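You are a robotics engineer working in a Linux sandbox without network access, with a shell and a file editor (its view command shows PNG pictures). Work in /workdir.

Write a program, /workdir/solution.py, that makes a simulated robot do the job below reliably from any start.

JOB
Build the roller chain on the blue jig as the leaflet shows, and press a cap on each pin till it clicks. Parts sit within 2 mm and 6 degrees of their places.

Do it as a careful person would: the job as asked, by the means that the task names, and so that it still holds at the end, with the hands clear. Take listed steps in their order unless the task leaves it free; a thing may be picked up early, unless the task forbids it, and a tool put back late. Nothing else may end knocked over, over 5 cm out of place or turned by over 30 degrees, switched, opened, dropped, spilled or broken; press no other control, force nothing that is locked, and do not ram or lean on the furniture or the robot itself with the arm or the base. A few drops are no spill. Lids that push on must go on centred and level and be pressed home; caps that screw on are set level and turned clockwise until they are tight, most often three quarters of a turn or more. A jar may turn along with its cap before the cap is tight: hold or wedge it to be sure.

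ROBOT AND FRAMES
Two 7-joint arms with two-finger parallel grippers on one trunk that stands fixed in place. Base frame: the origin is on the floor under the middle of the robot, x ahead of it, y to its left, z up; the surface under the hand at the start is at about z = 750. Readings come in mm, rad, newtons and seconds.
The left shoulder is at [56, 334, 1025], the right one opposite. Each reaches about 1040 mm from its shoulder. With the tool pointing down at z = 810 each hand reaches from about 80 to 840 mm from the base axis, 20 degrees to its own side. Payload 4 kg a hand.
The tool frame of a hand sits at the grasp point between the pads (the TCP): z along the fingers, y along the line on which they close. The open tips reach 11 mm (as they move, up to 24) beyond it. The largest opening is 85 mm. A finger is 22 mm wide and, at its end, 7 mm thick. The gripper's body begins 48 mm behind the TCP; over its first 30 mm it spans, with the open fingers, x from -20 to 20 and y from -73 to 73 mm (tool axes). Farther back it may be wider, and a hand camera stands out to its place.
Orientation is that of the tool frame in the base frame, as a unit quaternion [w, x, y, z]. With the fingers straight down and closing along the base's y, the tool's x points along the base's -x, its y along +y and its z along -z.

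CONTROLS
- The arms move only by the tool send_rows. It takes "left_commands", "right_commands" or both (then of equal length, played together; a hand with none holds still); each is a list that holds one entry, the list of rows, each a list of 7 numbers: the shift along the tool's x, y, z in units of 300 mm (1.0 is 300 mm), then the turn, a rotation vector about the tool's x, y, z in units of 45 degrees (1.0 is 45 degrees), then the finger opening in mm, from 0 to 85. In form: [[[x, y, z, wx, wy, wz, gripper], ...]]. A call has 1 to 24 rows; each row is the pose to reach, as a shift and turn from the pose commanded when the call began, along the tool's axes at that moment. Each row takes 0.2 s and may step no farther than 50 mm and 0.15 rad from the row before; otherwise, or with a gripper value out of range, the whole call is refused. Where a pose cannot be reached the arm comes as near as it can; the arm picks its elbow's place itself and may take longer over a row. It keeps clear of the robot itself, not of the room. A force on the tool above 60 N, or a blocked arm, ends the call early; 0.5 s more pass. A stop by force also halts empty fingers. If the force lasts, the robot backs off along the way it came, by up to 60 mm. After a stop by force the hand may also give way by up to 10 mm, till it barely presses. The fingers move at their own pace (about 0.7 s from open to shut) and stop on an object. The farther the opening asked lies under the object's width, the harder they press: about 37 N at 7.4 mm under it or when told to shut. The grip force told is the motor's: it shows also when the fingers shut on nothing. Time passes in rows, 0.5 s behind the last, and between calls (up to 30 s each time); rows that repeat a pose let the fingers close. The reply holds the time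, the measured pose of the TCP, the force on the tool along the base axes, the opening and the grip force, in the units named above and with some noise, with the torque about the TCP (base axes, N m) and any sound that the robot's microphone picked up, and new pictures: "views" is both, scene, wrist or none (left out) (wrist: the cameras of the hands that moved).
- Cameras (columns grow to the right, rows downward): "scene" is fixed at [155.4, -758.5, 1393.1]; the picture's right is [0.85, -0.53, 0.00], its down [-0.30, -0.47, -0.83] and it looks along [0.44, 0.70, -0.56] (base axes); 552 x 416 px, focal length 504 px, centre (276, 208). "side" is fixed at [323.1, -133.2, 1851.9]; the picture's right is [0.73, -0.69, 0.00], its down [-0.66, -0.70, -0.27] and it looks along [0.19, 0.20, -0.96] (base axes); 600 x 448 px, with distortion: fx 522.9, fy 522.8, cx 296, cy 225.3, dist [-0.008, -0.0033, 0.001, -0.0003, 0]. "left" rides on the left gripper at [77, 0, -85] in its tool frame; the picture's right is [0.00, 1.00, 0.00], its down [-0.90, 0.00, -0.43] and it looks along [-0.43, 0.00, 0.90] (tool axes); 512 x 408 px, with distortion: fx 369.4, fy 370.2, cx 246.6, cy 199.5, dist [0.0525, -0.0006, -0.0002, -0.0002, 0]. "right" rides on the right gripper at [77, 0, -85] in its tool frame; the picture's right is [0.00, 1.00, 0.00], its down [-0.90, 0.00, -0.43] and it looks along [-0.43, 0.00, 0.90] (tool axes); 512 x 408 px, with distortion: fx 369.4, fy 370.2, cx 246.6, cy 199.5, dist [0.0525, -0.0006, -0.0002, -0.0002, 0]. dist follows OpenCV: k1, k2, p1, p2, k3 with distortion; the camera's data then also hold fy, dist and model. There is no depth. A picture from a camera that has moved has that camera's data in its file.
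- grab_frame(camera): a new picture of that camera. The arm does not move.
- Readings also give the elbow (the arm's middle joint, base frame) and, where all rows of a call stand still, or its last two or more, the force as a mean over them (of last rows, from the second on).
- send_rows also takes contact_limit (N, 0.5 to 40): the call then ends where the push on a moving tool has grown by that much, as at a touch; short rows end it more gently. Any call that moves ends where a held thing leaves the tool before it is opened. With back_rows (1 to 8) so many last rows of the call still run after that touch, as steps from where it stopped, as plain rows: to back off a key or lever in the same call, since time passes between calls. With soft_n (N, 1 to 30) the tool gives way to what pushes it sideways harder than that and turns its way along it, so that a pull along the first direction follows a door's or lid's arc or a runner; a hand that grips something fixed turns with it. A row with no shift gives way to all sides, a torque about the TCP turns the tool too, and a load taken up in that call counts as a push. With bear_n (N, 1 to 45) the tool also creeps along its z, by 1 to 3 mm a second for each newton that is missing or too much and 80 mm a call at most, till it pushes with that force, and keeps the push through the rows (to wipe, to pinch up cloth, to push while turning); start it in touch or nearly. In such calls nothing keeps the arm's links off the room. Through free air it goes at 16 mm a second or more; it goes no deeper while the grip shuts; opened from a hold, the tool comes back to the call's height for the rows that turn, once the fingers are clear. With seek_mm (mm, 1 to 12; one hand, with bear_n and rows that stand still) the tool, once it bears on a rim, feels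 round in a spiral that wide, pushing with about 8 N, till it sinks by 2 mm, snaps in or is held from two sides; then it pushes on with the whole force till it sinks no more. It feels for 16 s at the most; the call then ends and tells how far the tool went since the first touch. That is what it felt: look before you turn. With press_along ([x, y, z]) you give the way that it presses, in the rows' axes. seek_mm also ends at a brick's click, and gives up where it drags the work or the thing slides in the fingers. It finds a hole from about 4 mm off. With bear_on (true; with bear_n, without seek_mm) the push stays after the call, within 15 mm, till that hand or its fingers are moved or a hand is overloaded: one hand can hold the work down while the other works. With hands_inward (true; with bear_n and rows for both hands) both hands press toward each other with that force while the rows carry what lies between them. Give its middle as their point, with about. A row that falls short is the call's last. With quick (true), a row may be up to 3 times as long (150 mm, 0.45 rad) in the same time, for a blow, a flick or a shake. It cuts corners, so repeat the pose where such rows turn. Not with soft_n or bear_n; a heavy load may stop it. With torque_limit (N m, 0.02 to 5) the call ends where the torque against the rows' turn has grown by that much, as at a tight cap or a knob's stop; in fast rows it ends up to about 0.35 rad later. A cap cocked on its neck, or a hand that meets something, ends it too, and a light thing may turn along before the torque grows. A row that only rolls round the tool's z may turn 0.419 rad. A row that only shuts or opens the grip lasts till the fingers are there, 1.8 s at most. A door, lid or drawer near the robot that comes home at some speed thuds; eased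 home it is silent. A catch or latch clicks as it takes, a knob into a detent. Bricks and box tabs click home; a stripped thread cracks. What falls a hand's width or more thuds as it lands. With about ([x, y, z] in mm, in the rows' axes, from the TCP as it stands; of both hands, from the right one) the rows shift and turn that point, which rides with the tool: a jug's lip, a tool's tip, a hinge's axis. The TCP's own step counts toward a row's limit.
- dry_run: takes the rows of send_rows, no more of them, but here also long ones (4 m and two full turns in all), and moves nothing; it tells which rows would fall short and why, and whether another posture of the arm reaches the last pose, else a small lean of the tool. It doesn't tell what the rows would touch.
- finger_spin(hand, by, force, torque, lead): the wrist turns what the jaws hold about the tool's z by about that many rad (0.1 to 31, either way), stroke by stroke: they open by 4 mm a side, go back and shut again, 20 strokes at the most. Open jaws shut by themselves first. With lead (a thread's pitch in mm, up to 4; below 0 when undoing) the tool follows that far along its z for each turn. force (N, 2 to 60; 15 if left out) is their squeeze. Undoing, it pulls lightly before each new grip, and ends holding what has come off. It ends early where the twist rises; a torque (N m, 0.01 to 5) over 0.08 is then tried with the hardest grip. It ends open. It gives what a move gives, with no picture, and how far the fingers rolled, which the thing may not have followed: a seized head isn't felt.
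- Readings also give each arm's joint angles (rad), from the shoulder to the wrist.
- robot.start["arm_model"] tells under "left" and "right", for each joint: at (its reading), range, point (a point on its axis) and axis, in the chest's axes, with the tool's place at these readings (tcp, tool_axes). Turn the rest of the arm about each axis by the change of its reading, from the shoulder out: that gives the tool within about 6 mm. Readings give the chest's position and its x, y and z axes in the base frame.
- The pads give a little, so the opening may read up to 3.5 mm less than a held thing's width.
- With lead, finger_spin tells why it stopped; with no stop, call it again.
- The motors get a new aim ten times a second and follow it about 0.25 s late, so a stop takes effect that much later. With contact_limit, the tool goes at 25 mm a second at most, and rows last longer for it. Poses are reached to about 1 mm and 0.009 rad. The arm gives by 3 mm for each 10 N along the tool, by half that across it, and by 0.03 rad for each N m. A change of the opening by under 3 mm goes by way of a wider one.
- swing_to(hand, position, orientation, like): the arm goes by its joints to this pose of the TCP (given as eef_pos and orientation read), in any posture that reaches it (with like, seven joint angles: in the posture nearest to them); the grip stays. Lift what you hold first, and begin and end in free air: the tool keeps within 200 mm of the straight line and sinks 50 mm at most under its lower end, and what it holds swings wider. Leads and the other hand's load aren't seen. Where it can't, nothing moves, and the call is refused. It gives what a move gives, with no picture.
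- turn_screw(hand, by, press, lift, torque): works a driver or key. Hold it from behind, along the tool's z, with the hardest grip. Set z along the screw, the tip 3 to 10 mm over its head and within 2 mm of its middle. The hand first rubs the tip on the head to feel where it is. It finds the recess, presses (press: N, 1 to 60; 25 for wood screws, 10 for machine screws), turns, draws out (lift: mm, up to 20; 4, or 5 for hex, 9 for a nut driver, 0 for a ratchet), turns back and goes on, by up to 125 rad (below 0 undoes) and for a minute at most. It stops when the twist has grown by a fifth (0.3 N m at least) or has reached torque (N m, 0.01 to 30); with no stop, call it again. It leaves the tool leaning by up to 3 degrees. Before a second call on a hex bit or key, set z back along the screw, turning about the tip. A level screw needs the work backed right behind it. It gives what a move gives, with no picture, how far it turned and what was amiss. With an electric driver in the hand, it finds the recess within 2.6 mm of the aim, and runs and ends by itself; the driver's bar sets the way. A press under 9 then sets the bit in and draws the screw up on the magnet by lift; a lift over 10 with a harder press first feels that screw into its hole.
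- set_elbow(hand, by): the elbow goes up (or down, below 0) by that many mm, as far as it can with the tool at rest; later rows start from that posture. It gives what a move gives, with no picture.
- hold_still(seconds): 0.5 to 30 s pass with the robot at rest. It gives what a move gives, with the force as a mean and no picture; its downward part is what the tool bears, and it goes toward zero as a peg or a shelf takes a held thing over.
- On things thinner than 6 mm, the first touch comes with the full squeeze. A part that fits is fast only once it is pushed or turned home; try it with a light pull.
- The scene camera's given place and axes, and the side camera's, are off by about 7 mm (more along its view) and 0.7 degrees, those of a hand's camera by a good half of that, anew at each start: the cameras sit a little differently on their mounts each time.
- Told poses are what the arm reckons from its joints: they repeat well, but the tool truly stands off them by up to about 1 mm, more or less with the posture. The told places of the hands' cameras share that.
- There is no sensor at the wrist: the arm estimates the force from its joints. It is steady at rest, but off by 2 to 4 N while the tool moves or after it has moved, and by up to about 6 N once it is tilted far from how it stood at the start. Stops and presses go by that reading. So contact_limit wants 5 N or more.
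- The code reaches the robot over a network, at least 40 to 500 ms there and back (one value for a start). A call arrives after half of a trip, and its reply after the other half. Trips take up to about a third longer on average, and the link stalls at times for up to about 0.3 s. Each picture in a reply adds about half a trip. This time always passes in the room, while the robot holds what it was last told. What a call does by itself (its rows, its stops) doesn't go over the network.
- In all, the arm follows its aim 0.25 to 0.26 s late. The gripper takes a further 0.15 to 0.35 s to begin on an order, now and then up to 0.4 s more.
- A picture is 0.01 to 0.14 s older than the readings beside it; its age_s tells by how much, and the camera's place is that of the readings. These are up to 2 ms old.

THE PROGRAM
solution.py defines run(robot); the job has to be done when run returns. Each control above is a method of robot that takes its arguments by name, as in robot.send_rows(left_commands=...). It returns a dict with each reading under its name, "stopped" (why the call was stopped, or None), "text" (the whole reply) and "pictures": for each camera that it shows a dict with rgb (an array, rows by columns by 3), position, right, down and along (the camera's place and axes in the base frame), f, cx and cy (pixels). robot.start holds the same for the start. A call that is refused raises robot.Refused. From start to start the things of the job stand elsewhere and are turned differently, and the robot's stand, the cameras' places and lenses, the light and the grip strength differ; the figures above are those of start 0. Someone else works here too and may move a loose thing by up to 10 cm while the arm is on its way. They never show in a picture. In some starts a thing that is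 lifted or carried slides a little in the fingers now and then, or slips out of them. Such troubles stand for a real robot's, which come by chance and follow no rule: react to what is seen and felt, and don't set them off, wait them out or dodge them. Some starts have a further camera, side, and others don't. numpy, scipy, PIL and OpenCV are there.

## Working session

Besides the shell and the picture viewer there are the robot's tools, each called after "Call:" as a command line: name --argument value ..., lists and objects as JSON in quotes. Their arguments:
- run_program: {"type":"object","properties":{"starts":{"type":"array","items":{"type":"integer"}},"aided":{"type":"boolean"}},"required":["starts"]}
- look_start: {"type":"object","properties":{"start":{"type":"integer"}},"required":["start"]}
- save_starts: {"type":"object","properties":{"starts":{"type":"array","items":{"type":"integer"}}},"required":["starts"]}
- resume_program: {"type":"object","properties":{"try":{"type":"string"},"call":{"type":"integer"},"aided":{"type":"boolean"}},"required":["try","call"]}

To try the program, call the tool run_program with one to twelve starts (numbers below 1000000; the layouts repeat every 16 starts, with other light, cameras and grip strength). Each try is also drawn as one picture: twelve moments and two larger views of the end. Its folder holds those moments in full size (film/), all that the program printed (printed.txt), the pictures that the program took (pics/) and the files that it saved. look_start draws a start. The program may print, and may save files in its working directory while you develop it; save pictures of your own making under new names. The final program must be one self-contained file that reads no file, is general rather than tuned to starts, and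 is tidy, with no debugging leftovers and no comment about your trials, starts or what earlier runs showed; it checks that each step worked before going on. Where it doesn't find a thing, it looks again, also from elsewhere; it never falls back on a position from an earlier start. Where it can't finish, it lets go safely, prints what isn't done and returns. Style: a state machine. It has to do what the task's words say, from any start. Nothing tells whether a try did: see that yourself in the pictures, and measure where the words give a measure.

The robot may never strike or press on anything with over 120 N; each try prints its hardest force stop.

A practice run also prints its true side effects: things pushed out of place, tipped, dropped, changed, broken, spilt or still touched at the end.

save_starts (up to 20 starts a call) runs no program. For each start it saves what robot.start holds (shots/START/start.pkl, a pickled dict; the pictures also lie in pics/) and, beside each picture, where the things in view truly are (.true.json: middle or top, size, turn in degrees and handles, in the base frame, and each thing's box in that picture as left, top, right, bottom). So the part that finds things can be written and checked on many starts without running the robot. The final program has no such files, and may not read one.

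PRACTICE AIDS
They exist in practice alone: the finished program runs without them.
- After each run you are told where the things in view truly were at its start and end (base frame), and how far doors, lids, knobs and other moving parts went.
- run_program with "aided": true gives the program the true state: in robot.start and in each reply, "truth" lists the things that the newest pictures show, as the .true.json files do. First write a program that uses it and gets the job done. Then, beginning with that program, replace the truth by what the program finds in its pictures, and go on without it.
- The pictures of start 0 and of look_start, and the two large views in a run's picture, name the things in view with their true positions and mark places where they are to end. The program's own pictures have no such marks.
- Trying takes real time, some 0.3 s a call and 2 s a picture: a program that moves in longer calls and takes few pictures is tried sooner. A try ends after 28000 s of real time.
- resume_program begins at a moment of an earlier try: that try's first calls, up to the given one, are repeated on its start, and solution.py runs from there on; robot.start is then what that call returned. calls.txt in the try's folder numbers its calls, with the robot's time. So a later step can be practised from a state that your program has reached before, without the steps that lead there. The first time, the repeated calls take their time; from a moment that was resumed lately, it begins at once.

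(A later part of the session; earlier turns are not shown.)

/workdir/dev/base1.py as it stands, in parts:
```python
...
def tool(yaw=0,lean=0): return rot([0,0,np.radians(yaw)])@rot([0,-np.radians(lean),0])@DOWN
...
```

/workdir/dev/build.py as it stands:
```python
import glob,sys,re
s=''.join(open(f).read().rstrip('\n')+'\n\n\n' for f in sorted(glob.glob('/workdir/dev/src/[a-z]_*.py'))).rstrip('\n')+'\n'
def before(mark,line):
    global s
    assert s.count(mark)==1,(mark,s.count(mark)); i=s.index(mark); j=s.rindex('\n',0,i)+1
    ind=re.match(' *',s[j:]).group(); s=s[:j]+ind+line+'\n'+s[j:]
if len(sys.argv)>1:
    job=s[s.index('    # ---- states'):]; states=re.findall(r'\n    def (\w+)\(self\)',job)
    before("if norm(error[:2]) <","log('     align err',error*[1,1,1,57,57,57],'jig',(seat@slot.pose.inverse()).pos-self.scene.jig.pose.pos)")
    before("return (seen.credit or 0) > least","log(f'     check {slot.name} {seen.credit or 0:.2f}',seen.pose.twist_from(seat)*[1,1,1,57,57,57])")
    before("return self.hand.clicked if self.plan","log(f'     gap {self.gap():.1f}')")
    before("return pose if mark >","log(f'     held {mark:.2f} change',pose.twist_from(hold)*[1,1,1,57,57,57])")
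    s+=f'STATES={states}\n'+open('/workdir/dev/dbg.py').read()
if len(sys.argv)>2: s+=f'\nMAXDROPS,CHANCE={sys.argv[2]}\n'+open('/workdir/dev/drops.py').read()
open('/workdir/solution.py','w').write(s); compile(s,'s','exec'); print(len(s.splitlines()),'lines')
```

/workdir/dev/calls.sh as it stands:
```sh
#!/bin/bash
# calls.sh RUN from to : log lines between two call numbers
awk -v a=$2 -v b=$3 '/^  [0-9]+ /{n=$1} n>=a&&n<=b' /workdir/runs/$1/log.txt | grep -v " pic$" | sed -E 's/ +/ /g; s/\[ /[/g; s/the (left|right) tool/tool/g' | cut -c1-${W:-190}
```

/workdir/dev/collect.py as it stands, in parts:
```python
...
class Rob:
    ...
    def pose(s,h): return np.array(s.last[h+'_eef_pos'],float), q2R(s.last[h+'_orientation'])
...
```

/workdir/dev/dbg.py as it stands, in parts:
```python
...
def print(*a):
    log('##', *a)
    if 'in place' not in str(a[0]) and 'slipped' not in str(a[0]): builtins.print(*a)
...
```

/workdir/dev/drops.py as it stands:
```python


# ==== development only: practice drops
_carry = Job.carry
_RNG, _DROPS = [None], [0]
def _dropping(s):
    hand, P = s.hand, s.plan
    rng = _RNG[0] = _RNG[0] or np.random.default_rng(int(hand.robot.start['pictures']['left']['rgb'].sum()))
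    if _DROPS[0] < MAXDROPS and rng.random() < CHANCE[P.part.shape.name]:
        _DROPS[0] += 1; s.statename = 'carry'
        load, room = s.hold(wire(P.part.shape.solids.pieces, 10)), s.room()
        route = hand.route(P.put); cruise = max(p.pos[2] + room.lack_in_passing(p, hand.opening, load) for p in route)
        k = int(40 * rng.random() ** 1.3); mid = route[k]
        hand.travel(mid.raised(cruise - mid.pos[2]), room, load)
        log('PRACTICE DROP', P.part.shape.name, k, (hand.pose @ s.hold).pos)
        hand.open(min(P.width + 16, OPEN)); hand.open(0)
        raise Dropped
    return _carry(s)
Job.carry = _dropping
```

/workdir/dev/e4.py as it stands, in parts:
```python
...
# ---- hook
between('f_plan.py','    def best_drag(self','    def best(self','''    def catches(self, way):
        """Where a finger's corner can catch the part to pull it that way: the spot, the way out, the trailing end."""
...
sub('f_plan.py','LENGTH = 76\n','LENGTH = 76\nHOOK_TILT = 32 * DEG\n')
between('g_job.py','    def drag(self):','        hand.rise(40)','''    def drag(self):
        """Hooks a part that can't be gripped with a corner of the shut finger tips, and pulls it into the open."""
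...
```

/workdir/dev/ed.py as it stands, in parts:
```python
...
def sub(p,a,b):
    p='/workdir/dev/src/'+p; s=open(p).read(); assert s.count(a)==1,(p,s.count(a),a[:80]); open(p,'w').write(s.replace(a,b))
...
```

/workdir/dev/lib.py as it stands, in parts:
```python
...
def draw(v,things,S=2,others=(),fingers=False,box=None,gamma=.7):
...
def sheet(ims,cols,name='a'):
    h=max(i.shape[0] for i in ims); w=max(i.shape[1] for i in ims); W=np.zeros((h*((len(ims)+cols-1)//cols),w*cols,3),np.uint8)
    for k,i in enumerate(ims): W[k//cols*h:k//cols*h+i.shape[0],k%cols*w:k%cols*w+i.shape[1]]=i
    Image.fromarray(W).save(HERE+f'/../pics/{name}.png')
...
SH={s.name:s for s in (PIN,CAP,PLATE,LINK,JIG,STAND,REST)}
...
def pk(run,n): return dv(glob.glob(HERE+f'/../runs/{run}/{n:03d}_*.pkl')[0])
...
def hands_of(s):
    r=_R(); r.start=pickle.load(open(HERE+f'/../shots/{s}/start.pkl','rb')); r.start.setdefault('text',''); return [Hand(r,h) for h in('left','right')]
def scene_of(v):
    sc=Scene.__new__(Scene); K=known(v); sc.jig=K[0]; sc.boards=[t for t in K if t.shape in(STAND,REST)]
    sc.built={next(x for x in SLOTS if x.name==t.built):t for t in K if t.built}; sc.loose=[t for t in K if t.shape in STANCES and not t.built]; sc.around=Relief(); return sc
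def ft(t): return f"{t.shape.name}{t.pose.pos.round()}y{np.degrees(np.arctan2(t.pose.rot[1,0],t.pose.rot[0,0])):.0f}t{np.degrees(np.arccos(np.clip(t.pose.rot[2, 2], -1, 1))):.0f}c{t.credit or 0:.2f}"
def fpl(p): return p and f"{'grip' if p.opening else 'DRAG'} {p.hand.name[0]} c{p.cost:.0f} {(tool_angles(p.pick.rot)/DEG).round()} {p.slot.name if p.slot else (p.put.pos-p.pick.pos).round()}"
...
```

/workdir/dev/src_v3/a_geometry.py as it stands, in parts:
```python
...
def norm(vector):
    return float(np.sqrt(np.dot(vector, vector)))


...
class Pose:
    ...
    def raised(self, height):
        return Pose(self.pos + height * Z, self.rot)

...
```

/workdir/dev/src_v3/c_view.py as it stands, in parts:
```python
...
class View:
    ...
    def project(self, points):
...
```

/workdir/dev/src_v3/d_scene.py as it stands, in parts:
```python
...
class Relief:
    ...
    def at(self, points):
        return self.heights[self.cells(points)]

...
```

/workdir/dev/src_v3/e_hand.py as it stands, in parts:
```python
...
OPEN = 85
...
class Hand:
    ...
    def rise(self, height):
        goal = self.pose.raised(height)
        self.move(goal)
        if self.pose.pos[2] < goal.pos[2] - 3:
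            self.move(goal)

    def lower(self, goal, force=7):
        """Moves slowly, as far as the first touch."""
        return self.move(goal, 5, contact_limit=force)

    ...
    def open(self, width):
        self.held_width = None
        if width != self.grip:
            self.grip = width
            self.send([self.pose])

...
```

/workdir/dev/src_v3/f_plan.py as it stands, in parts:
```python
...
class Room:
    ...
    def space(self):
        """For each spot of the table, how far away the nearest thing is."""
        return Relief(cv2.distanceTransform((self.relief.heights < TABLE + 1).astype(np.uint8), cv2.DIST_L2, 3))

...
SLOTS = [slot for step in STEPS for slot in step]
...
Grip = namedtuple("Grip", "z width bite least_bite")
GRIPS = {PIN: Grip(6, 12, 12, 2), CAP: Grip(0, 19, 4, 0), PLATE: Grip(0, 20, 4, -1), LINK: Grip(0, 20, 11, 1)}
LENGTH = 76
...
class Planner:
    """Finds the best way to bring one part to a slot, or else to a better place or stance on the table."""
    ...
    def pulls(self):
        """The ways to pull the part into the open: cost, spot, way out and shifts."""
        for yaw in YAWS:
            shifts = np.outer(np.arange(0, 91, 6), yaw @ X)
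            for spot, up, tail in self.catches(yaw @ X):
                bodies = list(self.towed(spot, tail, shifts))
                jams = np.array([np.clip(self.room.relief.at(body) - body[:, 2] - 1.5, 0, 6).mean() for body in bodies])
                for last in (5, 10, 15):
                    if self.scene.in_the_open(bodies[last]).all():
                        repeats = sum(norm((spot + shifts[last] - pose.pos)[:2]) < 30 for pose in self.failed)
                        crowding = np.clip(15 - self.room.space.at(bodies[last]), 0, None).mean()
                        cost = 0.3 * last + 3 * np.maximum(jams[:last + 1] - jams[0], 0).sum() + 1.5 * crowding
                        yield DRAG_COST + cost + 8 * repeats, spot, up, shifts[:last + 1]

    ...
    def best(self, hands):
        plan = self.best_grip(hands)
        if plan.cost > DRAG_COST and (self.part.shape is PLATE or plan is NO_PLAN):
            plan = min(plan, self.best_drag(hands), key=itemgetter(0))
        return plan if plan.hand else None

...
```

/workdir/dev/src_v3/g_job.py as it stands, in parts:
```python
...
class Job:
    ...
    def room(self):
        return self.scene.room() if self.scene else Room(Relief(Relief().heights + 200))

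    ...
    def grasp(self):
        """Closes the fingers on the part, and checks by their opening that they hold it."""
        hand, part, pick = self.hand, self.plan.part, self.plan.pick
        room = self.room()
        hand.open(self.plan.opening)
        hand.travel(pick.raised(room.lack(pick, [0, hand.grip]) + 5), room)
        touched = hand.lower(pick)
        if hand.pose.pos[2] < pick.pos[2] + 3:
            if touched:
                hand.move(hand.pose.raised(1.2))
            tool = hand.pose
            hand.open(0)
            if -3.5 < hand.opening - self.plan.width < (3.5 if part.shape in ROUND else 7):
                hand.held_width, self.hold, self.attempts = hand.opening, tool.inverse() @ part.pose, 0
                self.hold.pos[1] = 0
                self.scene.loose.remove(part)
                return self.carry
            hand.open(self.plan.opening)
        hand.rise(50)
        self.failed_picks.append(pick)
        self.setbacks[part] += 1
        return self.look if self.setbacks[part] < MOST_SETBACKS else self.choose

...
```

```bash
cd /workdir/dev; sh calls.sh 018_start9 230 245 | cut -c1-170; echo;  sh calls.sh 018_start9 398 428 | cut -c1-170; echo; sh calls.sh 018_start8 446 460 | cut -c1-170
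```

```text
 230 t418 send l [691.7 178.1 875.8] [116. -16. -0.] op32.1 F[0 0 -1] 
 231 t420 send l [691.2 178.2 876.1] [116. -16. -0.] op84.8 F[0 0 -1] 
 233 t421 send l [757.5 202.2 849.2] [116. -16. 0.] op84.8 F[-1 1 -1] 
 update 1.2s
GRASP link[768. 180. 765.]t0c0.69 l pick [766.7 183.5 778.1] [116. -16. -0.] put [589.8 -36.1 798.2] [90. -16. -0.] roller link 3 cost 4.1
 235 t424 send l [757.2 202.2 849.4] [116. -16. 0.] op35.9 F[-1 1 -1] 
 236 t425 send l [766.9 182.8 811.8] [116. -16. 0.] op35.9 F[0 0 -1] 
 237 t427 send l [767.1 184.1 778.1] [116. -16. -0.] op35.9 F[1 0 -1] cont7 
 238 t429 send l [767. 184.1 777.8] [116. -16. -0.] op0.0 F[1 -1 -1] 
 239 t430 send l [767. 184.1 777.8] [116. -16. -0.] op35.9 F[1 0 -1] 
 240 t432 send l [766.2 185.1 827.6] [116. -16. -0.] op35.9 F[-1 0 -2] 
LOOK link[768. 180. 765.]t0c0.69 l pick [766.7 183.5 778.1] [116. -16. -0.] put [589.8 -36.1 798.2] [90. -16. -0.] roller link 3 cost 4.1
 241 t433 send l [691.5 176.7 875.3] [116. -16. -0.] op35.9 F[0 0 -1] 
 242 t435 send l [692. 176.6 874.4] [116. -16. -0.] op85.3 F[0 0 -1] 
 244 t436 send l [757.7 202.3 850.2] [116. -16. 0.] op85.3 F[-1 1 0] 
 update 7.1s -link[769. 181. 765.]t0c0.04 +link[826. 180. 765.]t0c0.67
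TRACE 

 398 t742 send r [456.5 -197.5 876.6] [-83. 0. 0.] op85.3 F[0 0 0] 
 400 t743 send r [526.2 -188.5 851.7] [-82. -0. -0.] op85.3 F[-2 0 0] 
 update 0.7s
GRASP plate[526. -189. 752.]t0c0.70 r pick [525.8 -188.8 776.9] [-83. -0. -0.] put [589.8 -89.8 827.7] [-90. -0. 0.] upper plate 2 cost 2.8
 402 t746 send r [526.2 -188.5 851.9] [-82. -1. 0.] op35.9 F[-1 0 0] 
 403 t747 send r [525.6 -189.9 783.4] [-83. 0. -0.] op35.9 F[-2 1 0] 
 404 t748 send r [526.2 -188.2 778.7] [-83. 0. 0.] op36.5 F[-1 2 3] cont7 
 405 t750 send r [525.8 -188. 777.6] [-83. 0. 0.] op0.0 F[0 1 1] 
 406 t751 send r [525. -188.1 777.5] [-83. 0. 0.] op35.6 F[-2 2 1] 
 407 t752 send r [526.1 -187.9 827.7] [-83. 0. 0.] op35.9 F[-1 0 0] 
LOOK plate[526. -189. 752.]t0c0.70 r pick [525.8 -188.8 776.9] [-83. -0. -0.] put [589.8 -89.8 827.7] [-90. -0. 0.] upper plate 2 cost 2.8
 408 t754 send r [456.1 -197.5 877. ] [-83. 0. -0.] op35.9 F[-1 0 1] 
 409 t755 send r [455.9 -197.8 877. ] [-83. 0. -0.] op85.3 F[-1 1 0] 
 411 t757 send r [526.4 -188.9 851.7] [-83. -0. 0.] op85.3 F[-2 0 1] 
 update 0.7s
GRASP plate[526. -189. 752.]t0c0.70 r pick [525.5 -188.7 776.9] [97. -0. 0.] put [589.8 -89.8 827.8] [-90. 0. -0.] upper plate 2 cost 3.6
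 413 t759 send r [526.1 -188.9 852.1] [-83. -0. 0.] op36.5 F[-1 1 0] 
 414 t764 send r [525.9 -188.5 808.3] [111. 0. 0.] op36.5 F[-1 0 -1] 
 415 t766 send r [525.3 -188.8 784. ] [98. -0. 0.] op36.5 F[-1 0 0] 
 416 t767 send r [525.5 -188.6 778.8] [97. 0. -0.] op36.5 F[-3 0 5] cont7 
 417 t768 send r [525.3 -188.4 777.8] [97. -0. -0.] op0.0 F[-2 1 3] 
 418 t770 send r [524.6 -188.4 776.4] [97. 0. 0.] op35.6 F[-3 1 0] 
 419 t771 send r [525.8 -188.6 827.1] [97. -0. -0.] op35.9 F[-1 0 -1] 
LOOK plate[526. -189. 752.]t0c0.70 r pick [525.5 -188.7 776.9] [97. -0. 0.] put [589.8 -89.8 827.8] [-90. 0. -0.] upper plate 2 cost 3.6
 420 t774 set_ r [525.9 -188.7 826.9] [97. -0. -0.] op35.9 F[-1 0 -1] by88.69509475455379 
 421 t775 send r [595.1 -180. 876.6] [97. 0. 0.] op35.9 F[0 1 -1] 
 422 t776 send r [594.7 -179.6 877.1] [97. 0. 0.] op85.3 F[0 0 0] 
 424 t778 send r [525.4 -189. 852.4] [97. 0. -0.] op85.3 F[-1 0 -1] 
 update 1.1s
GRASP plate[526. -188. 752.]t0c0.76 r pick [525.1 -179.7 776. ] [-83. 24. 0.] put [589.8 -181.6 826.6] [-90. 24. 0.] upper plate 1 cost 10.0
 426 t781 send r [525. -189.3 851.7] [97. 0. 0.] op29.7 F[-1 0 0] 
 427 t787 send r [525.5 -179.6 811.7] [-95. 18. 0.] op29.7 F[0 0 0] 
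 428 t788 send r [524.4 -180.6 785.5] [-82. 24. -0.] op29.7 F[-1 1 -1] 

 446 t844 send r [525.5 -0.4 930.5] [-30. 12. -0.] op0.0 F[0 -2 1] 
 447 t846 send r [525.7 -0.4 930.8] [-30. 12. -0.] op85.3 F[-1 -2 0] 
 check roller link 2 0.07 [-2.1 1.3 -0.5 0.5 -2.3 0.1]
 update 0.6s +link[528. -97. 765.]t0c0.70
CHOOSE 
LOOK link[528. -97. 765.]t0c0.70 r pick [528.1 -97.3 778.6] [-151. 0. 0.] put [640.3 -39.4 798.7] [-90. -0. 0.] roller link 2 cost 0.8
 449 t851 send r [493.5 -35.8 878.5] [-151. -0. 0.] op85.3 F[-2 -4 -2] 
 451 t852 send r [528.2 -97.7 853.5] [-151. 0. -0.] op85.3 F[-2 -3 1] 
 update 7.6s -link[528. -97. 765.]t0c0.34 +link[528. -93. 765.]t0c0.46
TRACE 
CHOOSE 
LOOK link[528. -93. 765.]t0c0.46 r pick [527.6 -92.6 778.8] [-150. 0. 0.] put [640.3 -39.4 798.7] [-90. -0. 0.] roller link 2 cost 0.8
 453 t861 send r [492.6 -31.7 878.4] [-150. -0. 0.] op85.3 F[-2 -1 -1] 
 455 t863 send r [527.6 -92.3 853.3] [-150. -0. 0.] op85.3 F[-3 0 1] 
 update 7.8s -link[528. -93. 765.]t0c0.03 +link[527. -41. 766.]t0c0.66
TRACE 
CHOOSE 
LOOK link[527. -41. 766.]t0c0.66 r pick [527.2 -41.2 779.3] [-143. 0. 0.] put [640.3 -39.4 798.7] [-90. -0. -0.] roller link 2 cost 0.8
 457 t872 send r [485. 14.2 880. ] [-143. 0. 0.] op85.3 F[-1 -3 2] 
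 459 t873 send r [526.7 -41.2 853. ] [-143. 0. -0.] op85.3 F[-2 -2 1] 
 update 1.2s
GRASP link[527. -41. 766.]t0c0.68 r pick [527.3 -41. 779.6] [-143. -0. 0.] put [640.3 -39.4 798.7] [-90. 0. 0.] roller link 2 cost 0.8
```

```bash
cd /workdir/dev; cat t32.py; cat lib.py | head -70; cat ed.py
```

```text
from lib import *
from multiprocessing import Pool
def one(a):
    run,ns=a; V=[pk(run,n) for n in ns]; sc=scene_of(V[0]); H=hands_of(int(run.split('start')[1])%16)
    sc.loose=[t for t in sc.loose if t.shape is not PLATE]; t0=time.time(); sc.update(V,PLATE); t1=time.time()
    P=[t for t in sc.loose if t.shape is PLATE]
    o=f"{[ft(b) for b in sc.boards if b.shape is REST]} {run} {ns} {t1-t0:.1f}s truth "+str([(t['centre'],t['yaw'],t['tilt']) for t in V[-1].d['truth'] if t['name']=='outer plate' and all(norm(np.subtract(t['centre'],b.pose.pos))>4 for b in sc.built.values())])
    for t in P:
        t0=time.time(); p=Planner(sc,t,[x for x in SLOTS if x.shape is PLATE and x not in sc.built][:2],[]).best(H); o+=f"\n    {ft(t)} {fpl(p)} {time.time()-t0:.1f}s"
    return o,draw(V[-1],P+sc.boards,1)
if __name__=='__main__':
    cv2.setNumThreads(1)
    A=[(r,tuple(map(int,n.split(',')))) for r,n in (x.split(':') for x in sys.argv[1:])]
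    R=Pool(2).map(one,A,1)
    for o,_ in R: print(o)
    sheet([i for _,i in R],3)
import glob,pickle,sys,os,time,json
HERE=os.path.dirname(os.path.abspath(__file__))
for _f in sorted(glob.glob(HERE+'/src/[a-z]_*.py')): exec(compile(open(_f).read(),_f,'exec'))
from PIL import Image
np.set_printoptions(suppress=True,precision=2,linewidth=200)
def rundir(s): return glob.glob(HERE+f'/../runs/00[67]_start{s}')[0]
def told(d):
    u,_,vt=np.linalg.svd(np.array([d['right'],d['down'],d['along']],float).T); return Pose(d['position'],u@vt)
def raw(f):
    d=pickle.load(open(f,'rb')); d['file']=f; d['tool']=Pose(*d[d['cam']+'_pose']); d['op']=d[d['cam']+'_opening']; return d
def mk(d,mount,grey=(1,1,1)):
    v=View(d,d['tool'],max(d['op'],0),mount,grey); v.d=d; return v
def CAL(s): return {h:(m if h.startswith('g') else Pose(*m)) for h,m in pickle.load(open(HERE+'/cal.pk','rb'))[s].items()}
def views(s,pat='*',dirs=None):
    c=CAL(s); return [mk(d,c[d['cam']],c['g'+d['cam']]) for D in (dirs or [rundir(s)]) for d in map(raw,sorted(glob.glob(D+f'/{pat}.pkl')))]
KIND={'chain pin':PIN,'roller link':LINK,'retaining cap':CAP,'outer plate':PLATE}
def draw(v,things,S=2,others=(),fingers=False,box=None,gamma=.7):
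    im=cv2.resize((255*(v.rgb/255.)**gamma).astype(np.uint8),None,fx=S,fy=S,interpolation=cv2.INTER_CUBIC)
    for t in things:
        for a in (Outline(v,t,[*things,*others]).pixels+.5)*S-.5: cv2.circle(im,(int(a[0]*8),int(a[1]*8)),9,(0,255,0),-1,cv2.LINE_AA,3)
    if fingers:
        for p in v.fingers.pieces: cv2.polylines(im,[cv2.convexHull(((v.project(v.tool(p))+.5)*S).astype(np.int32))],True,(255,255,0),1)
    if box:
        c=np.clip((v.project(things[0].pose.pos)*S).astype(int),box,[im.shape[1]-box,im.shape[0]-box]); im=im[c[1]-box:c[1]+box,c[0]-box:c[0]+box]
    return im
def sheet(ims,cols,name='a'):
    h=max(i.shape[0] for i in ims); w=max(i.shape[1] for i in ims); W=np.zeros((h*((len(ims)+cols-1)//cols),w*cols,3),np.uint8)
    for k,i in enumerate(ims): W[k//cols*h:k//cols*h+i.shape[0],k%cols*w:k%cols*w+i.shape[1]]=i
    Image.fromarray(W).save(HERE+f'/../pics/{name}.png')
def true_things(d):
    out=[]
    for t in d['truth'] or []:
        if t['name'] in KIND:
            sh=KIND[t['name']]; p=np.array(t['centre'],float); T=Thing(sh,Pose(p,spin(t['yaw']*DEG*Z))); T.tilt=t['tilt']; T.raw=t
            if sh is LINK and not t['tilt'] and p[2]==765: T.pose.pos[2]=765.3
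            out.append(T)
    return out
def dv(f):
    d=raw(f); v=mk(d,Pose(*d['mount']),d['grey']); return v
SH={s.name:s for s in (PIN,CAP,PLATE,LINK,JIG,STAND,REST)}
def known(v):
    out=[]
    for n,p,r,c,b in v.d['things'] or []:
        t=Thing(SH[n],Pose(p,r)); t.credit=c; t.built=b; out.append(t)
    return out
def heldthing(v): return Thing(SH[v.d['shape']],v.tool@Pose(*v.d['hold']))
def pk(run,n): return dv(glob.glob(HERE+f'/../runs/{run}/{n:03d}_*.pkl')[0])
class _R: pass
def hands_of(s):
    r=_R(); r.start=pickle.load(open(HERE+f'/../shots/{s}/start.pkl','rb')); r.start.setdefault('text',''); return [Hand(r,h) for h in('left','right')]
def scene_of(v):
    sc=Scene.__new__(Scene); K=known(v); sc.jig=K[0]; sc.boards=[t for t in K if t.shape in(STAND,REST)]
    sc.built={next(x for x in SLOTS if x.name==t.built):t for t in K if t.built}; sc.loose=[t for t in K if t.shape in STANCES and not t.built]; sc.around=Relief(); return sc
def ft(t): return f"{t.shape.name}{t.pose.pos.round()}y{np.degrees(np.arctan2(t.pose.rot[1,0],t.pose.rot[0,0])):.0f}t{np.degrees(np.arccos(np.clip(t.pose.rot[2, 2], -1, 1))):.0f}c{t.credit or 0:.2f}"
def fpl(p): return p and f"{'grip' if p.opening else 'DRAG'} {p.hand.name[0]} c{p.cost:.0f} {(tool_angles(p.pick.rot)/DEG).round()} {p.slot.name if p.slot else (p.put.pos-p.pick.pos).round()}"
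def survey_of(run):
    """survey views of a run with the calibrated mounts, and the jig"""
    late={}
    for f in sorted(glob.glob(HERE+f'/../runs/{run}/*_look.pkl')):
        d=raw(f); late.setdefault(d['cam'],(Pose(*d['mount']),d['grey'],d['things']))
        if len(late)==2: break
    V=[mk(d,*late[d['cam']][:2]) for d in map(raw,sorted(glob.glob(HERE+f'/../runs/{run}/*_survey.pkl')))]
    j=late['left'][2][0]; return V,Thing(JIG,Pose(j[1],j[2])),late
import re
def sub(p,a,b):
    p='/workdir/dev/src/'+p; s=open(p).read(); assert s.count(a)==1,(p,s.count(a),a[:80]); open(p,'w').write(s.replace(a,b))
def between(p,a,b,new):
    """replace from marker a up to (not including) marker b"""
    p='/workdir/dev/src/'+p; s=open(p).read(); i=s.index(a); j=s.index(b,i+1) if b else len(s); open(p,'w').write(s[:i]+new+s[j:])
```

```bash
cd /workdir/dev; export OMP_NUM_THREADS=1 OPENBLAS_NUM_THREADS=1
cat > e5.py <<'E'
from ed import *
sub('f_plan.py',"PLATE: Grip(0, 20, 4, -1)","PLATE: Grip(0, 20, 4, 0)")
sub('f_plan.py',"""                        crowding = np.clip(15 - self.room.space.at(bodies[last]), 0, None).mean()
                        cost = 0.3 * last + 3 * np.maximum(jams[:last + 1] - jams[0], 0).sum() + 1.5 * crowding
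""","""                        waist = np.linalg.norm(bodies[last] - bodies[last].mean(0), axis=1) < 15
                        crowding = np.clip(17 - self.room.space.at(bodies[last][waist]).min(), 0, 6)
                        cost = 0.2 * last + 3 * np.maximum(jams[:last + 1] - jams[0], 0).sum() + 2 * crowding
""")
sub('g_job.py',"""        touched = hand.lower(pick)
""","""        touched = hand.lower(pick.raised(-min(self.setbacks[part], 2)))
""")
sub('g_job.py',"""            hand.open(self.plan.opening)
        hand.rise(50)
""","""            if hand.opening > 3:
                hand.open(max(self.plan.opening, min(hand.opening + 8, OPEN)))
        hand.rise(50)
""")
E
python3 e5.py
cat > t33.py <<'E'
"""t33.py RUN:n ... : plan for the part in work at that look, from the logged scene"""
from lib import *
from multiprocessing import Pool
def one(a):
    run,n=a; v=pk(run,n); sc=scene_of(v); H=hands_of(int(run.split('start')[1])%16); sh=SH[v.d['shape']]
    t=min((t for t in sc.loose if t.shape is sh),key=lambda t:norm(t.pose.pos-v.tool(75*Z)))
    t0=time.time(); p=Planner(sc,t,[x for x in SLOTS if x.shape is sh and x not in sc.built][:2],[]).best(H)
    im=draw(v,[t],1)
    if p and not p.opening: cv2.arrowedLine(im,*[tuple(v.project(q(24*Z)).astype(int).tolist()) for q in (p.pick,p.put)],(255,0,0),2)
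    return f"{run} {n} {ft(t)} {fpl(p)} {time.time()-t0:.1f}s",im
if __name__=='__main__':
    cv2.setNumThreads(1)
    R=Pool(2).map(one,[(r,int(k)) for r,n in (x.split(':') for x in sys.argv[1:]) for k in n.split(',')],1)
    for o,_ in R: print(o)
    sheet([i for _,i in R],3)
E
python3 t33.py 018_start9:445,458,401,526 018_start8:540,561 018_start3:274,304,385
```

```text
018_start9 445 plate[ 565. -338.  752.]y174t0c0.79 DRAG l c18 [ 35.  22. -24.] [-58.  16.   0.] 0.8s
018_start9 458 plate[ 558. -316.  752.]y165t0c0.77 DRAG l c17 [115. -22. -24.] [-58.  16.   0.] 0.8s
018_start9 401 plate[ 526. -188.  752.]y97t0c0.79 grip r c4 [-83.  -0.  -0.] upper plate 2 0.1s
018_start9 526 plate[ 640. -285.  752.]y86t0c0.88 DRAG r c16 [155.  22. -24.] [ 16. -58.   0.] 0.7s
018_start8 540 plate[596. -82. 759.]y90t7c0.78 DRAG r c17 [-112.   19.   31.] [-30.  52.   0.] 0.8s
018_start8 561 plate[592. -80. 752.]y90t0c0.71 DRAG r c18 [150.  22. -24.] [-30. -52.   0.] 0.9s
018_start3 274 plate[ 640. -300.  770.]y46t0c0.58 DRAG r c17 [125.  22. -24.] [-23. -87.   0.] 0.6s
018_start3 304 plate[ 640. -144.  760.]y51t15c0.66 DRAG l c18 [180.  -7.  24.] [ 0. 90.  0.] 0.7s
018_start3 385 plate[ 610. -154.  766.]y78t13c0.74 DRAG l c28 [165.  -9.  25.] [ 8. 29.  0.] 0.7s
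```

View /workdir/pics/a.png

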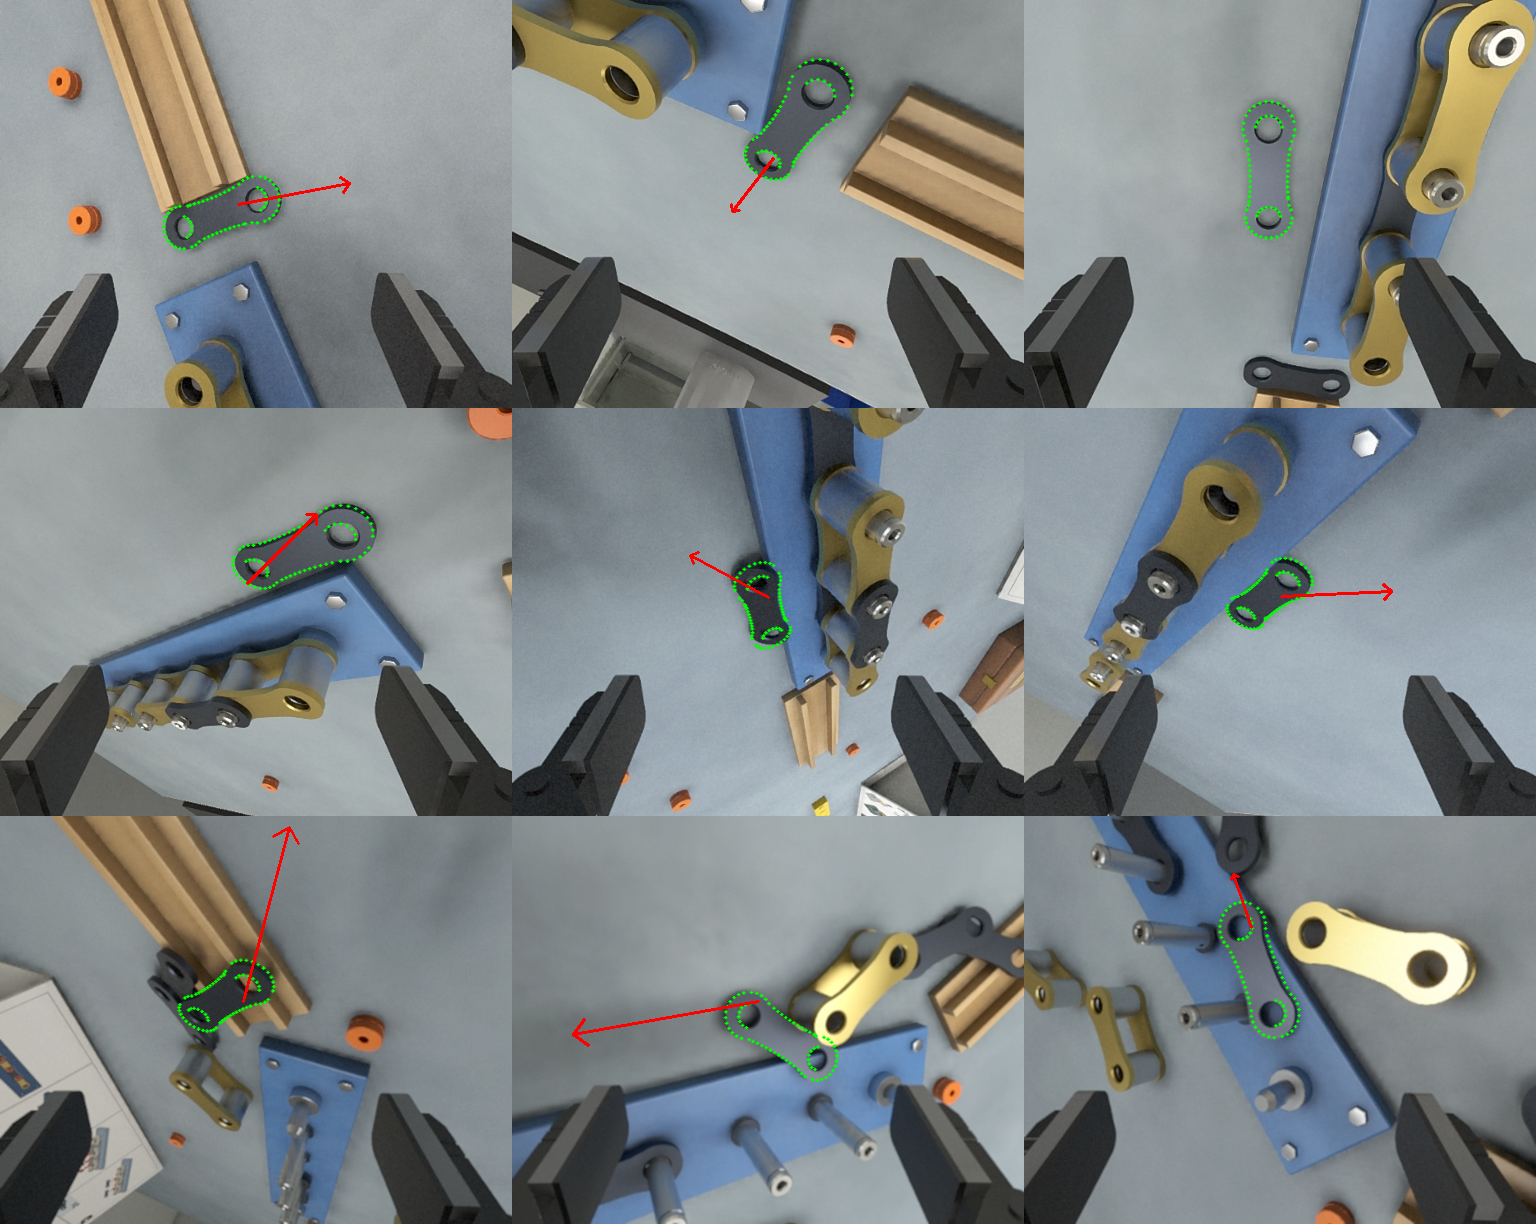

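```bash
cd /workdir/dev; python3 build.py dev "14,dict(plate=.35,pin=.45,link=.2,cap=.45)"
```

```text
1803 lines
```

Call:
run_program --starts '[0,1,2,4,5,6]' --aided true

```text
start 0: the program ran to its end; ended at 2324 s after 1120 calls; force stops 1, the hardest at 60 N; side effects: none; picture: runs/019_start0/film.png
truly, at the start (base frame, mm): chain pin middle [544.0, 379.0, 774.0], turned -107.0 degrees; outer plate middle [637.0, -195.0, 770.0], turned 10.0 degrees; chain pin middle [797.0, 142.0, 774.0], turned 79.0 degrees; outer plate middle [647.0, -248.0, 770.0], turned 10.0 degrees; chain pin middle [717.0, 266.0, 774.0], turned 118.0 degrees; outer plate middle [657.0, -301.0, 770.0], turned 10.0 degrees; chain pin middle [774.0, 9.0, 774.0], turned -17.0 degrees; outer plate middle [666.0, -354.0, 770.0], turned 10.0 degrees; roller link middle [425.0, 152.0, 765.0], turned 74.0 degrees; roller link middle [749.0, 76.0, 765.0], turned -99.0 degrees; roller link middle [736.0, -174.0, 765.0], turned 78.0 degrees; retaining cap middle [720.0, 218.0, 755.0], turned 159.0 degrees; retaining cap middle [724.0, 162.0, 755.0], turned -104.0 degrees; retaining cap middle [593.0, -445.0, 755.0], turned 119.0 degrees; retaining cap middle [529.0, -300.0, 755.0], turned -139.0 degrees; pin stand middle [600.0, 310.0, 763.0], turned -90.0 degrees
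truly, at the end (base frame, mm): chain pin middle [640.0, -65.0, 786.0], turned -27.0 degrees; outer plate middle [640.0, -40.0, 768.0], turned 90.0 degrees; chain pin middle [640.0, 85.0, 786.0], turned 79.0 degrees; outer plate middle [640.0, 61.0, 768.0], turned 90.0 degrees; chain pin middle [640.0, 35.0, 786.0], turned 118.0 degrees; outer plate middle [640.0, -40.0, 803.0], turned 90.0 degrees; chain pin middle [640.0, -15.0, 786.0], turned -18.0 degrees; outer plate middle [640.0, 60.0, 803.0], turned 90.0 degrees; roller link middle [640.0, 110.0, 786.0], turned 90.0 degrees; roller link middle [640.0, 10.0, 786.0], turned 90.0 degrees; roller link middle [640.0, -90.0, 786.0], turned 91.0 degrees; retaining cap middle [640.0, 85.0, 811.0], turned 158.0 degrees; retaining cap middle [640.0, 35.0, 811.0], turned 91.0 degrees; retaining cap middle [640.0, -65.0, 811.0], turned 110.0 degrees; retaining cap middle [461.0, 0.0, 755.0], turned -79.0 degrees; vee block middle [400.0, -650.0, 771.0], turned 0.0 degrees
No cap was found that the hands can take.
Not done: cap 2

start 1: the program ran to its end; ended at 1426 s after 650 calls; force stops 0; side effects: none; picture: runs/019_start1/film.png
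truly, at the start (base frame, mm): chain pin middle [664.0, -72.0, 786.0], turned -141.0 degrees; outer plate middle [644.0, -309.0, 770.0], turned -6.0 degrees; chain pin middle [733.0, 326.0, 774.0], turned -42.0 degrees; outer plate middle [638.0, -363.0, 770.0], turned -6.0 degrees; chain pin middle [716.0, -124.0, 757.0], turned 100.0 degrees; outer plate middle [632.0, -416.0, 770.0], turned -6.0 degrees; chain pin middle [806.0, 243.0, 774.0], turned -179.0 degrees; outer plate middle [626.0, -470.0, 770.0], turned -6.0 degrees; roller link middle [498.0, -24.0, 765.0], turned 15.0 degrees; roller link middle [680.0, 161.0, 765.0], turned 103.0 degrees; roller link middle [839.0, 156.0, 765.0], turned -132.0 degrees; retaining cap middle [772.0, -281.0, 755.0], turned -68.0 degrees; retaining cap middle [719.0, -451.0, 755.0], turned -106.0 degrees; retaining cap middle [510.0, -526.0, 755.0], turned -107.0 degrees; retaining cap middle [492.0, -231.0, 755.0], turned 42.0 degrees; plate rest middle [635.0, -389.0, 759.0], turned -96.0 degrees
truly, at the end (base frame, mm): chain pin middle [640.0, -15.0, 786.0], turned -140.0 degrees; outer plate middle [640.0, -139.0, 803.0], turned 90.0 degrees; chain pin middle [640.0, -65.0, 786.0], turned -76.0 degrees; outer plate middle [640.0, -140.0, 768.0], turned 90.0 degrees; chain pin middle [640.0, -165.0, 786.0], turned 59.0 degrees; outer plate middle [640.0, -39.0, 803.0], turned 90.0 degrees; chain pin middle [640.0, -115.0, 786.0], turned 151.0 degrees; outer plate middle [640.0, -40.0, 768.0], turned 90.0 degrees; roller link middle [640.0, -89.0, 786.0], turned 90.0 degrees; roller link middle [640.0, 11.0, 786.0], turned 90.0 degrees; roller link middle [640.0, -190.0, 786.0], turned 90.0 degrees; retaining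 cap middle [640.0, -15.0, 811.0], turned -66.0 degrees; retaining cap middle [640.0, -165.0, 811.0], turned -106.0 degrees; retaining cap middle [640.0, -115.0, 811.0], turned 63.0 degrees; retaining cap middle [640.0, -65.0, 811.0], turned 133.0 degrees; plate rest middle [635.0, -389.0, 759.0], turned -96.0 degrees
The chain is built and all four caps have clicked.

start 2: the program ran to its end; ended at 1388 s after 754 calls; force stops 0; side effects: none; picture: runs/019_start2/film.png
truly, at the start (base frame, mm): chain pin middle [429.0, 170.0, 774.0], turned -145.0 degrees; outer plate middle [619.0, -271.0, 770.0], turned -25.0 degrees; chain pin middle [520.0, 208.0, 788.0], turned -43.0 degrees; outer plate middle [596.0, -319.0, 770.0], turned -25.0 degrees; chain pin middle [535.0, 354.0, 774.0], turned -43.0 degrees; outer plate middle [573.0, -368.0, 770.0], turned -25.0 degrees; chain pin middle [403.0, -108.0, 774.0], turned -137.0 degrees; outer plate middle [550.0, -417.0, 770.0], turned -25.0 degrees; roller link middle [574.0, 132.0, 765.0], turned 90.0 degrees; roller link middle [663.0, 211.0, 765.0], turned 136.0 degrees; roller link middle [417.0, -26.0, 765.0], turned 167.0 degrees; retaining cap middle [621.0, -500.0, 755.0], turned -155.0 degrees; retaining cap middle [611.0, -176.0, 755.0], turned 31.0 degrees; retaining cap middle [481.0, -433.0, 755.0], turned 129.0 degrees; retaining cap middle [468.0, -154.0, 755.0], turned 15.0 degrees; pin stand middle [502.0, 221.0, 763.0], turned -88.0 degrees
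truly, at the end (base frame, mm): chain pin middle [540.0, -115.0, 786.0], turned -145.0 degrees; outer plate middle [540.0, -40.0, 803.0], turned -90.0 degrees; chain pin middle [540.0, -15.0, 786.0], turned -43.0 degrees; outer plate middle [540.0, -40.0, 768.0], turned 90.0 degrees; chain pin middle [540.0, -165.0, 786.0], turned -86.0 degrees; outer plate middle [540.0, -140.0, 768.0], turned 90.0 degrees; chain pin middle [540.0, -65.0, 786.0], turned -136.0 degrees; outer plate middle [540.0, -140.0, 803.0], turned 90.0 degrees; roller link middle [540.0, 10.0, 786.0], turned 90.0 degrees; roller link middle [540.0, -190.0, 786.0], turned 90.0 degrees; roller link middle [540.0, -90.0, 786.0], turned 90.0 degrees; retaining cap middle [540.0, -15.0, 811.0], turned -140.0 degrees; retaining cap middle [540.0, -165.0, 811.0], turned 28.0 degrees; retaining cap middle [540.0, -115.0, 811.0], turned 130.0 degrees; retaining cap middle [540.0, -65.0, 811.0], turned 51.0 degrees; plate rest middle [585.0, -344.0, 759.0], turned -115.0 degrees
The chain is built and all four caps have clicked.

start 4: the program ran to its end; ended at 1086 s after 679 calls; force stops 0; side effects: none; picture: runs/019_start4/film.png
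truly, at the start (base frame, mm): chain pin middle [691.0, 96.0, 774.0], turned -7.0 degrees; outer plate middle [513.0, -307.0, 770.0], turned -33.0 degrees; chain pin middle [683.0, 216.0, 774.0], turned -19.0 degrees; outer plate middle [483.0, -352.0, 770.0], turned -33.0 degrees; chain pin middle [419.0, -45.0, 774.0], turned -50.0 degrees; outer plate middle [453.0, -397.0, 770.0], turned -33.0 degrees; chain pin middle [560.0, 294.0, 774.0], turned -179.0 degrees; outer plate middle [424.0, -442.0, 770.0], turned -33.0 degrees; roller link middle [632.0, 323.0, 765.0], turned 40.0 degrees; roller link middle [605.0, 58.0, 765.0], turned -108.0 degrees; roller link middle [582.0, 215.0, 765.0], turned 107.0 degrees; retaining cap middle [701.0, -226.0, 755.0], turned 178.0 degrees; retaining cap middle [710.0, -118.0, 755.0], turned -86.0 degrees; retaining cap middle [629.0, -118.0, 755.0], turned 95.0 degrees; retaining cap middle [475.0, -18.0, 755.0], turned 93.0 degrees; pin stand middle [500.0, 260.0, 763.0], turned -90.0 degrees
truly, at the end (base frame, mm): chain pin middle [540.0, -15.0, 786.0], turned -8.0 degrees; outer plate middle [541.0, 10.0, 768.0], turned 90.0 degrees; chain pin middle [540.0, -65.0, 786.0], turned -20.0 degrees; outer plate middle [540.0, -90.0, 768.0], turned 90.0 degrees; chain pin middle [540.0, 35.0, 786.0], turned 0.0 degrees; outer plate middle [540.0, 10.0, 803.0], turned 90.0 degrees; chain pin middle [540.0, -115.0, 786.0], turned 163.0 degrees; outer plate middle [540.0, -90.0, 803.0], turned 90.0 degrees; roller link middle [540.0, -140.0, 786.0], turned -90.0 degrees; roller link middle [540.0, -40.0, 786.0], turned -90.0 degrees; roller link middle [540.0, 60.0, 786.0], turned 90.0 degrees; retaining cap middle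 [540.0, -15.0, 811.0], turned -94.0 degrees; retaining cap middle [540.0, 35.0, 811.0], turned 35.0 degrees; retaining cap middle [540.0, -115.0, 811.0], turned 92.0 degrees; retaining cap middle [540.0, -65.0, 811.0], turned 77.0 degrees; plate rest middle [468.0, -374.0, 759.0], turned -123.0 degrees
The chain is built and all four caps have clicked.

start 5: the program ran to its end; ended at 700 s after 408 calls; force stops 0; side effects: none; picture: runs/019_start5/film.png
truly, at the start (base frame, mm): chain pin middle [506.0, 245.0, 774.0], turned 156.0 degrees; outer plate middle [549.0, -257.0, 770.0], turned 9.0 degrees; chain pin middle [807.0, 235.0, 774.0], turned -17.0 degrees; outer plate middle [557.0, -311.0, 770.0], turned 9.0 degrees; chain pin middle [649.0, 104.0, 786.0], turned -164.0 degrees; outer plate middle [565.0, -364.0, 770.0], turned 9.0 degrees; chain pin middle [746.0, 170.0, 774.0], turned -1.0 degrees; outer plate middle [573.0, -418.0, 770.0], turned 9.0 degrees; roller link middle [713.0, 380.0, 765.0], turned 122.0 degrees; roller link middle [531.0, -21.0, 765.0], turned -56.0 degrees; roller link middle [771.0, -21.0, 765.0], turned 161.0 degrees; retaining cap middle [761.0, -121.0, 755.0], turned -120.0 degrees; retaining cap middle [805.0, 129.0, 755.0], turned -63.0 degrees; retaining cap middle [722.0, -308.0, 755.0], turned -34.0 degrees; retaining cap middle [733.0, -262.0, 755.0], turned 54.0 degrees; plate rest middle [561.0, -338.0, 759.0], turned -81.0 degrees
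truly, at the end (base frame, mm): chain pin middle [640.0, -65.0, 786.0], turned 141.0 degrees; outer plate middle [640.0, -40.0, 768.0], turned 90.0 degrees; chain pin middle [640.0, -15.0, 786.0], turned -13.0 degrees; outer plate middle [640.0, 60.0, 768.0], turned 90.0 degrees; chain pin middle [640.0, 85.0, 786.0], turned -150.0 degrees; outer plate middle [640.0, -40.0, 803.0], turned 90.0 degrees; chain pin middle [640.0, 35.0, 786.0], turned -1.0 degrees; outer plate middle [640.0, 60.0, 803.0], turned 90.0 degrees; roller link middle [640.0, 10.0, 786.0], turned -90.0 degrees; roller link middle [640.0, 110.0, 786.0], turned -90.0 degrees; roller link middle [640.0, -90.0, 786.0], turned 90.0 degrees; retaining cap middle [640.0, 35.0, 811.0], turned 143.0 degrees; retaining cap middle [640.0, 85.0, 811.0], turned -63.0 degrees; retaining cap middle [640.0, -15.0, 811.0], turned -31.0 degrees; retaining cap middle [640.0, -65.0, 811.0], turned 57.0 degrees; vee block middle [400.0, -650.0, 771.0], turned 0.0 degrees
The chain is built and all four caps have clicked.

start 6: the program ran to its end; ended at 770 s after 460 calls; force stops 0; side effects: none; picture: runs/019_start6/film.png
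truly, at the start (base frame, mm): chain pin middle [606.0, 142.0, 774.0], turned -127.0 degrees; outer plate middle [494.0, -190.0, 770.0], turned -33.0 degrees; chain pin middle [632.0, 212.0, 774.0], turned 76.0 degrees; outer plate middle [465.0, -236.0, 770.0], turned -33.0 degrees; chain pin middle [594.0, 236.0, 774.0], turned 99.0 degrees; outer plate middle [436.0, -281.0, 770.0], turned -33.0 degrees; chain pin middle [680.0, -53.0, 774.0], turned -67.0 degrees; outer plate middle [406.0, -327.0, 770.0], turned -33.0 degrees; roller link middle [560.0, 449.0, 765.0], turned 17.0 degrees; roller link middle [652.0, 344.0, 765.0], turned -92.0 degrees; roller link middle [450.0, -1.0, 765.0], turned -107.0 degrees; retaining cap middle [512.0, 24.0, 755.0], turned -3.0 degrees; retaining cap middle [727.0, -144.0, 755.0], turned 2.0 degrees; retaining cap middle [612.0, -411.0, 755.0], turned -110.0 degrees; retaining cap middle [674.0, -134.0, 755.0], turned -25.0 degrees; plate rest middle [450.0, -258.0, 759.0], turned -123.0 degrees
truly, at the end (base frame, mm): chain pin middle [590.0, -115.0, 786.0], turned 54.0 degrees; outer plate middle [590.0, 10.0, 768.0], turned 90.0 degrees; chain pin middle [590.0, -65.0, 786.0], turned 76.0 degrees; outer plate middle [591.0, -90.0, 768.0], turned 90.0 degrees; chain pin middle [590.0, 35.0, 786.0], turned 99.0 degrees; outer plate middle [590.0, 10.0, 803.0], turned 90.0 degrees; chain pin middle [590.0, -15.0, 786.0], turned -67.0 degrees; outer plate middle [590.0, -90.0, 803.0], turned 90.0 degrees; roller link middle [590.0, -140.0, 786.0], turned -90.0 degrees; roller link middle [590.0, 60.0, 786.0], turned -90.0 degrees; roller link middle [590.0, -40.0, 786.0], turned -90.0 degrees; retaining cap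 middle [590.0, 35.0, 811.0], turned -29.0 degrees; retaining cap middle [590.0, -15.0, 811.0], turned 1.0 degrees; retaining cap middle [590.0, -65.0, 811.0], turned -98.0 degrees; retaining cap middle [590.0, -115.0, 811.0], turned -17.0 degrees; plate rest middle [450.0, -258.0, 759.0], turned -123.0 degrees
The chain is built and all four caps have clicked.
```

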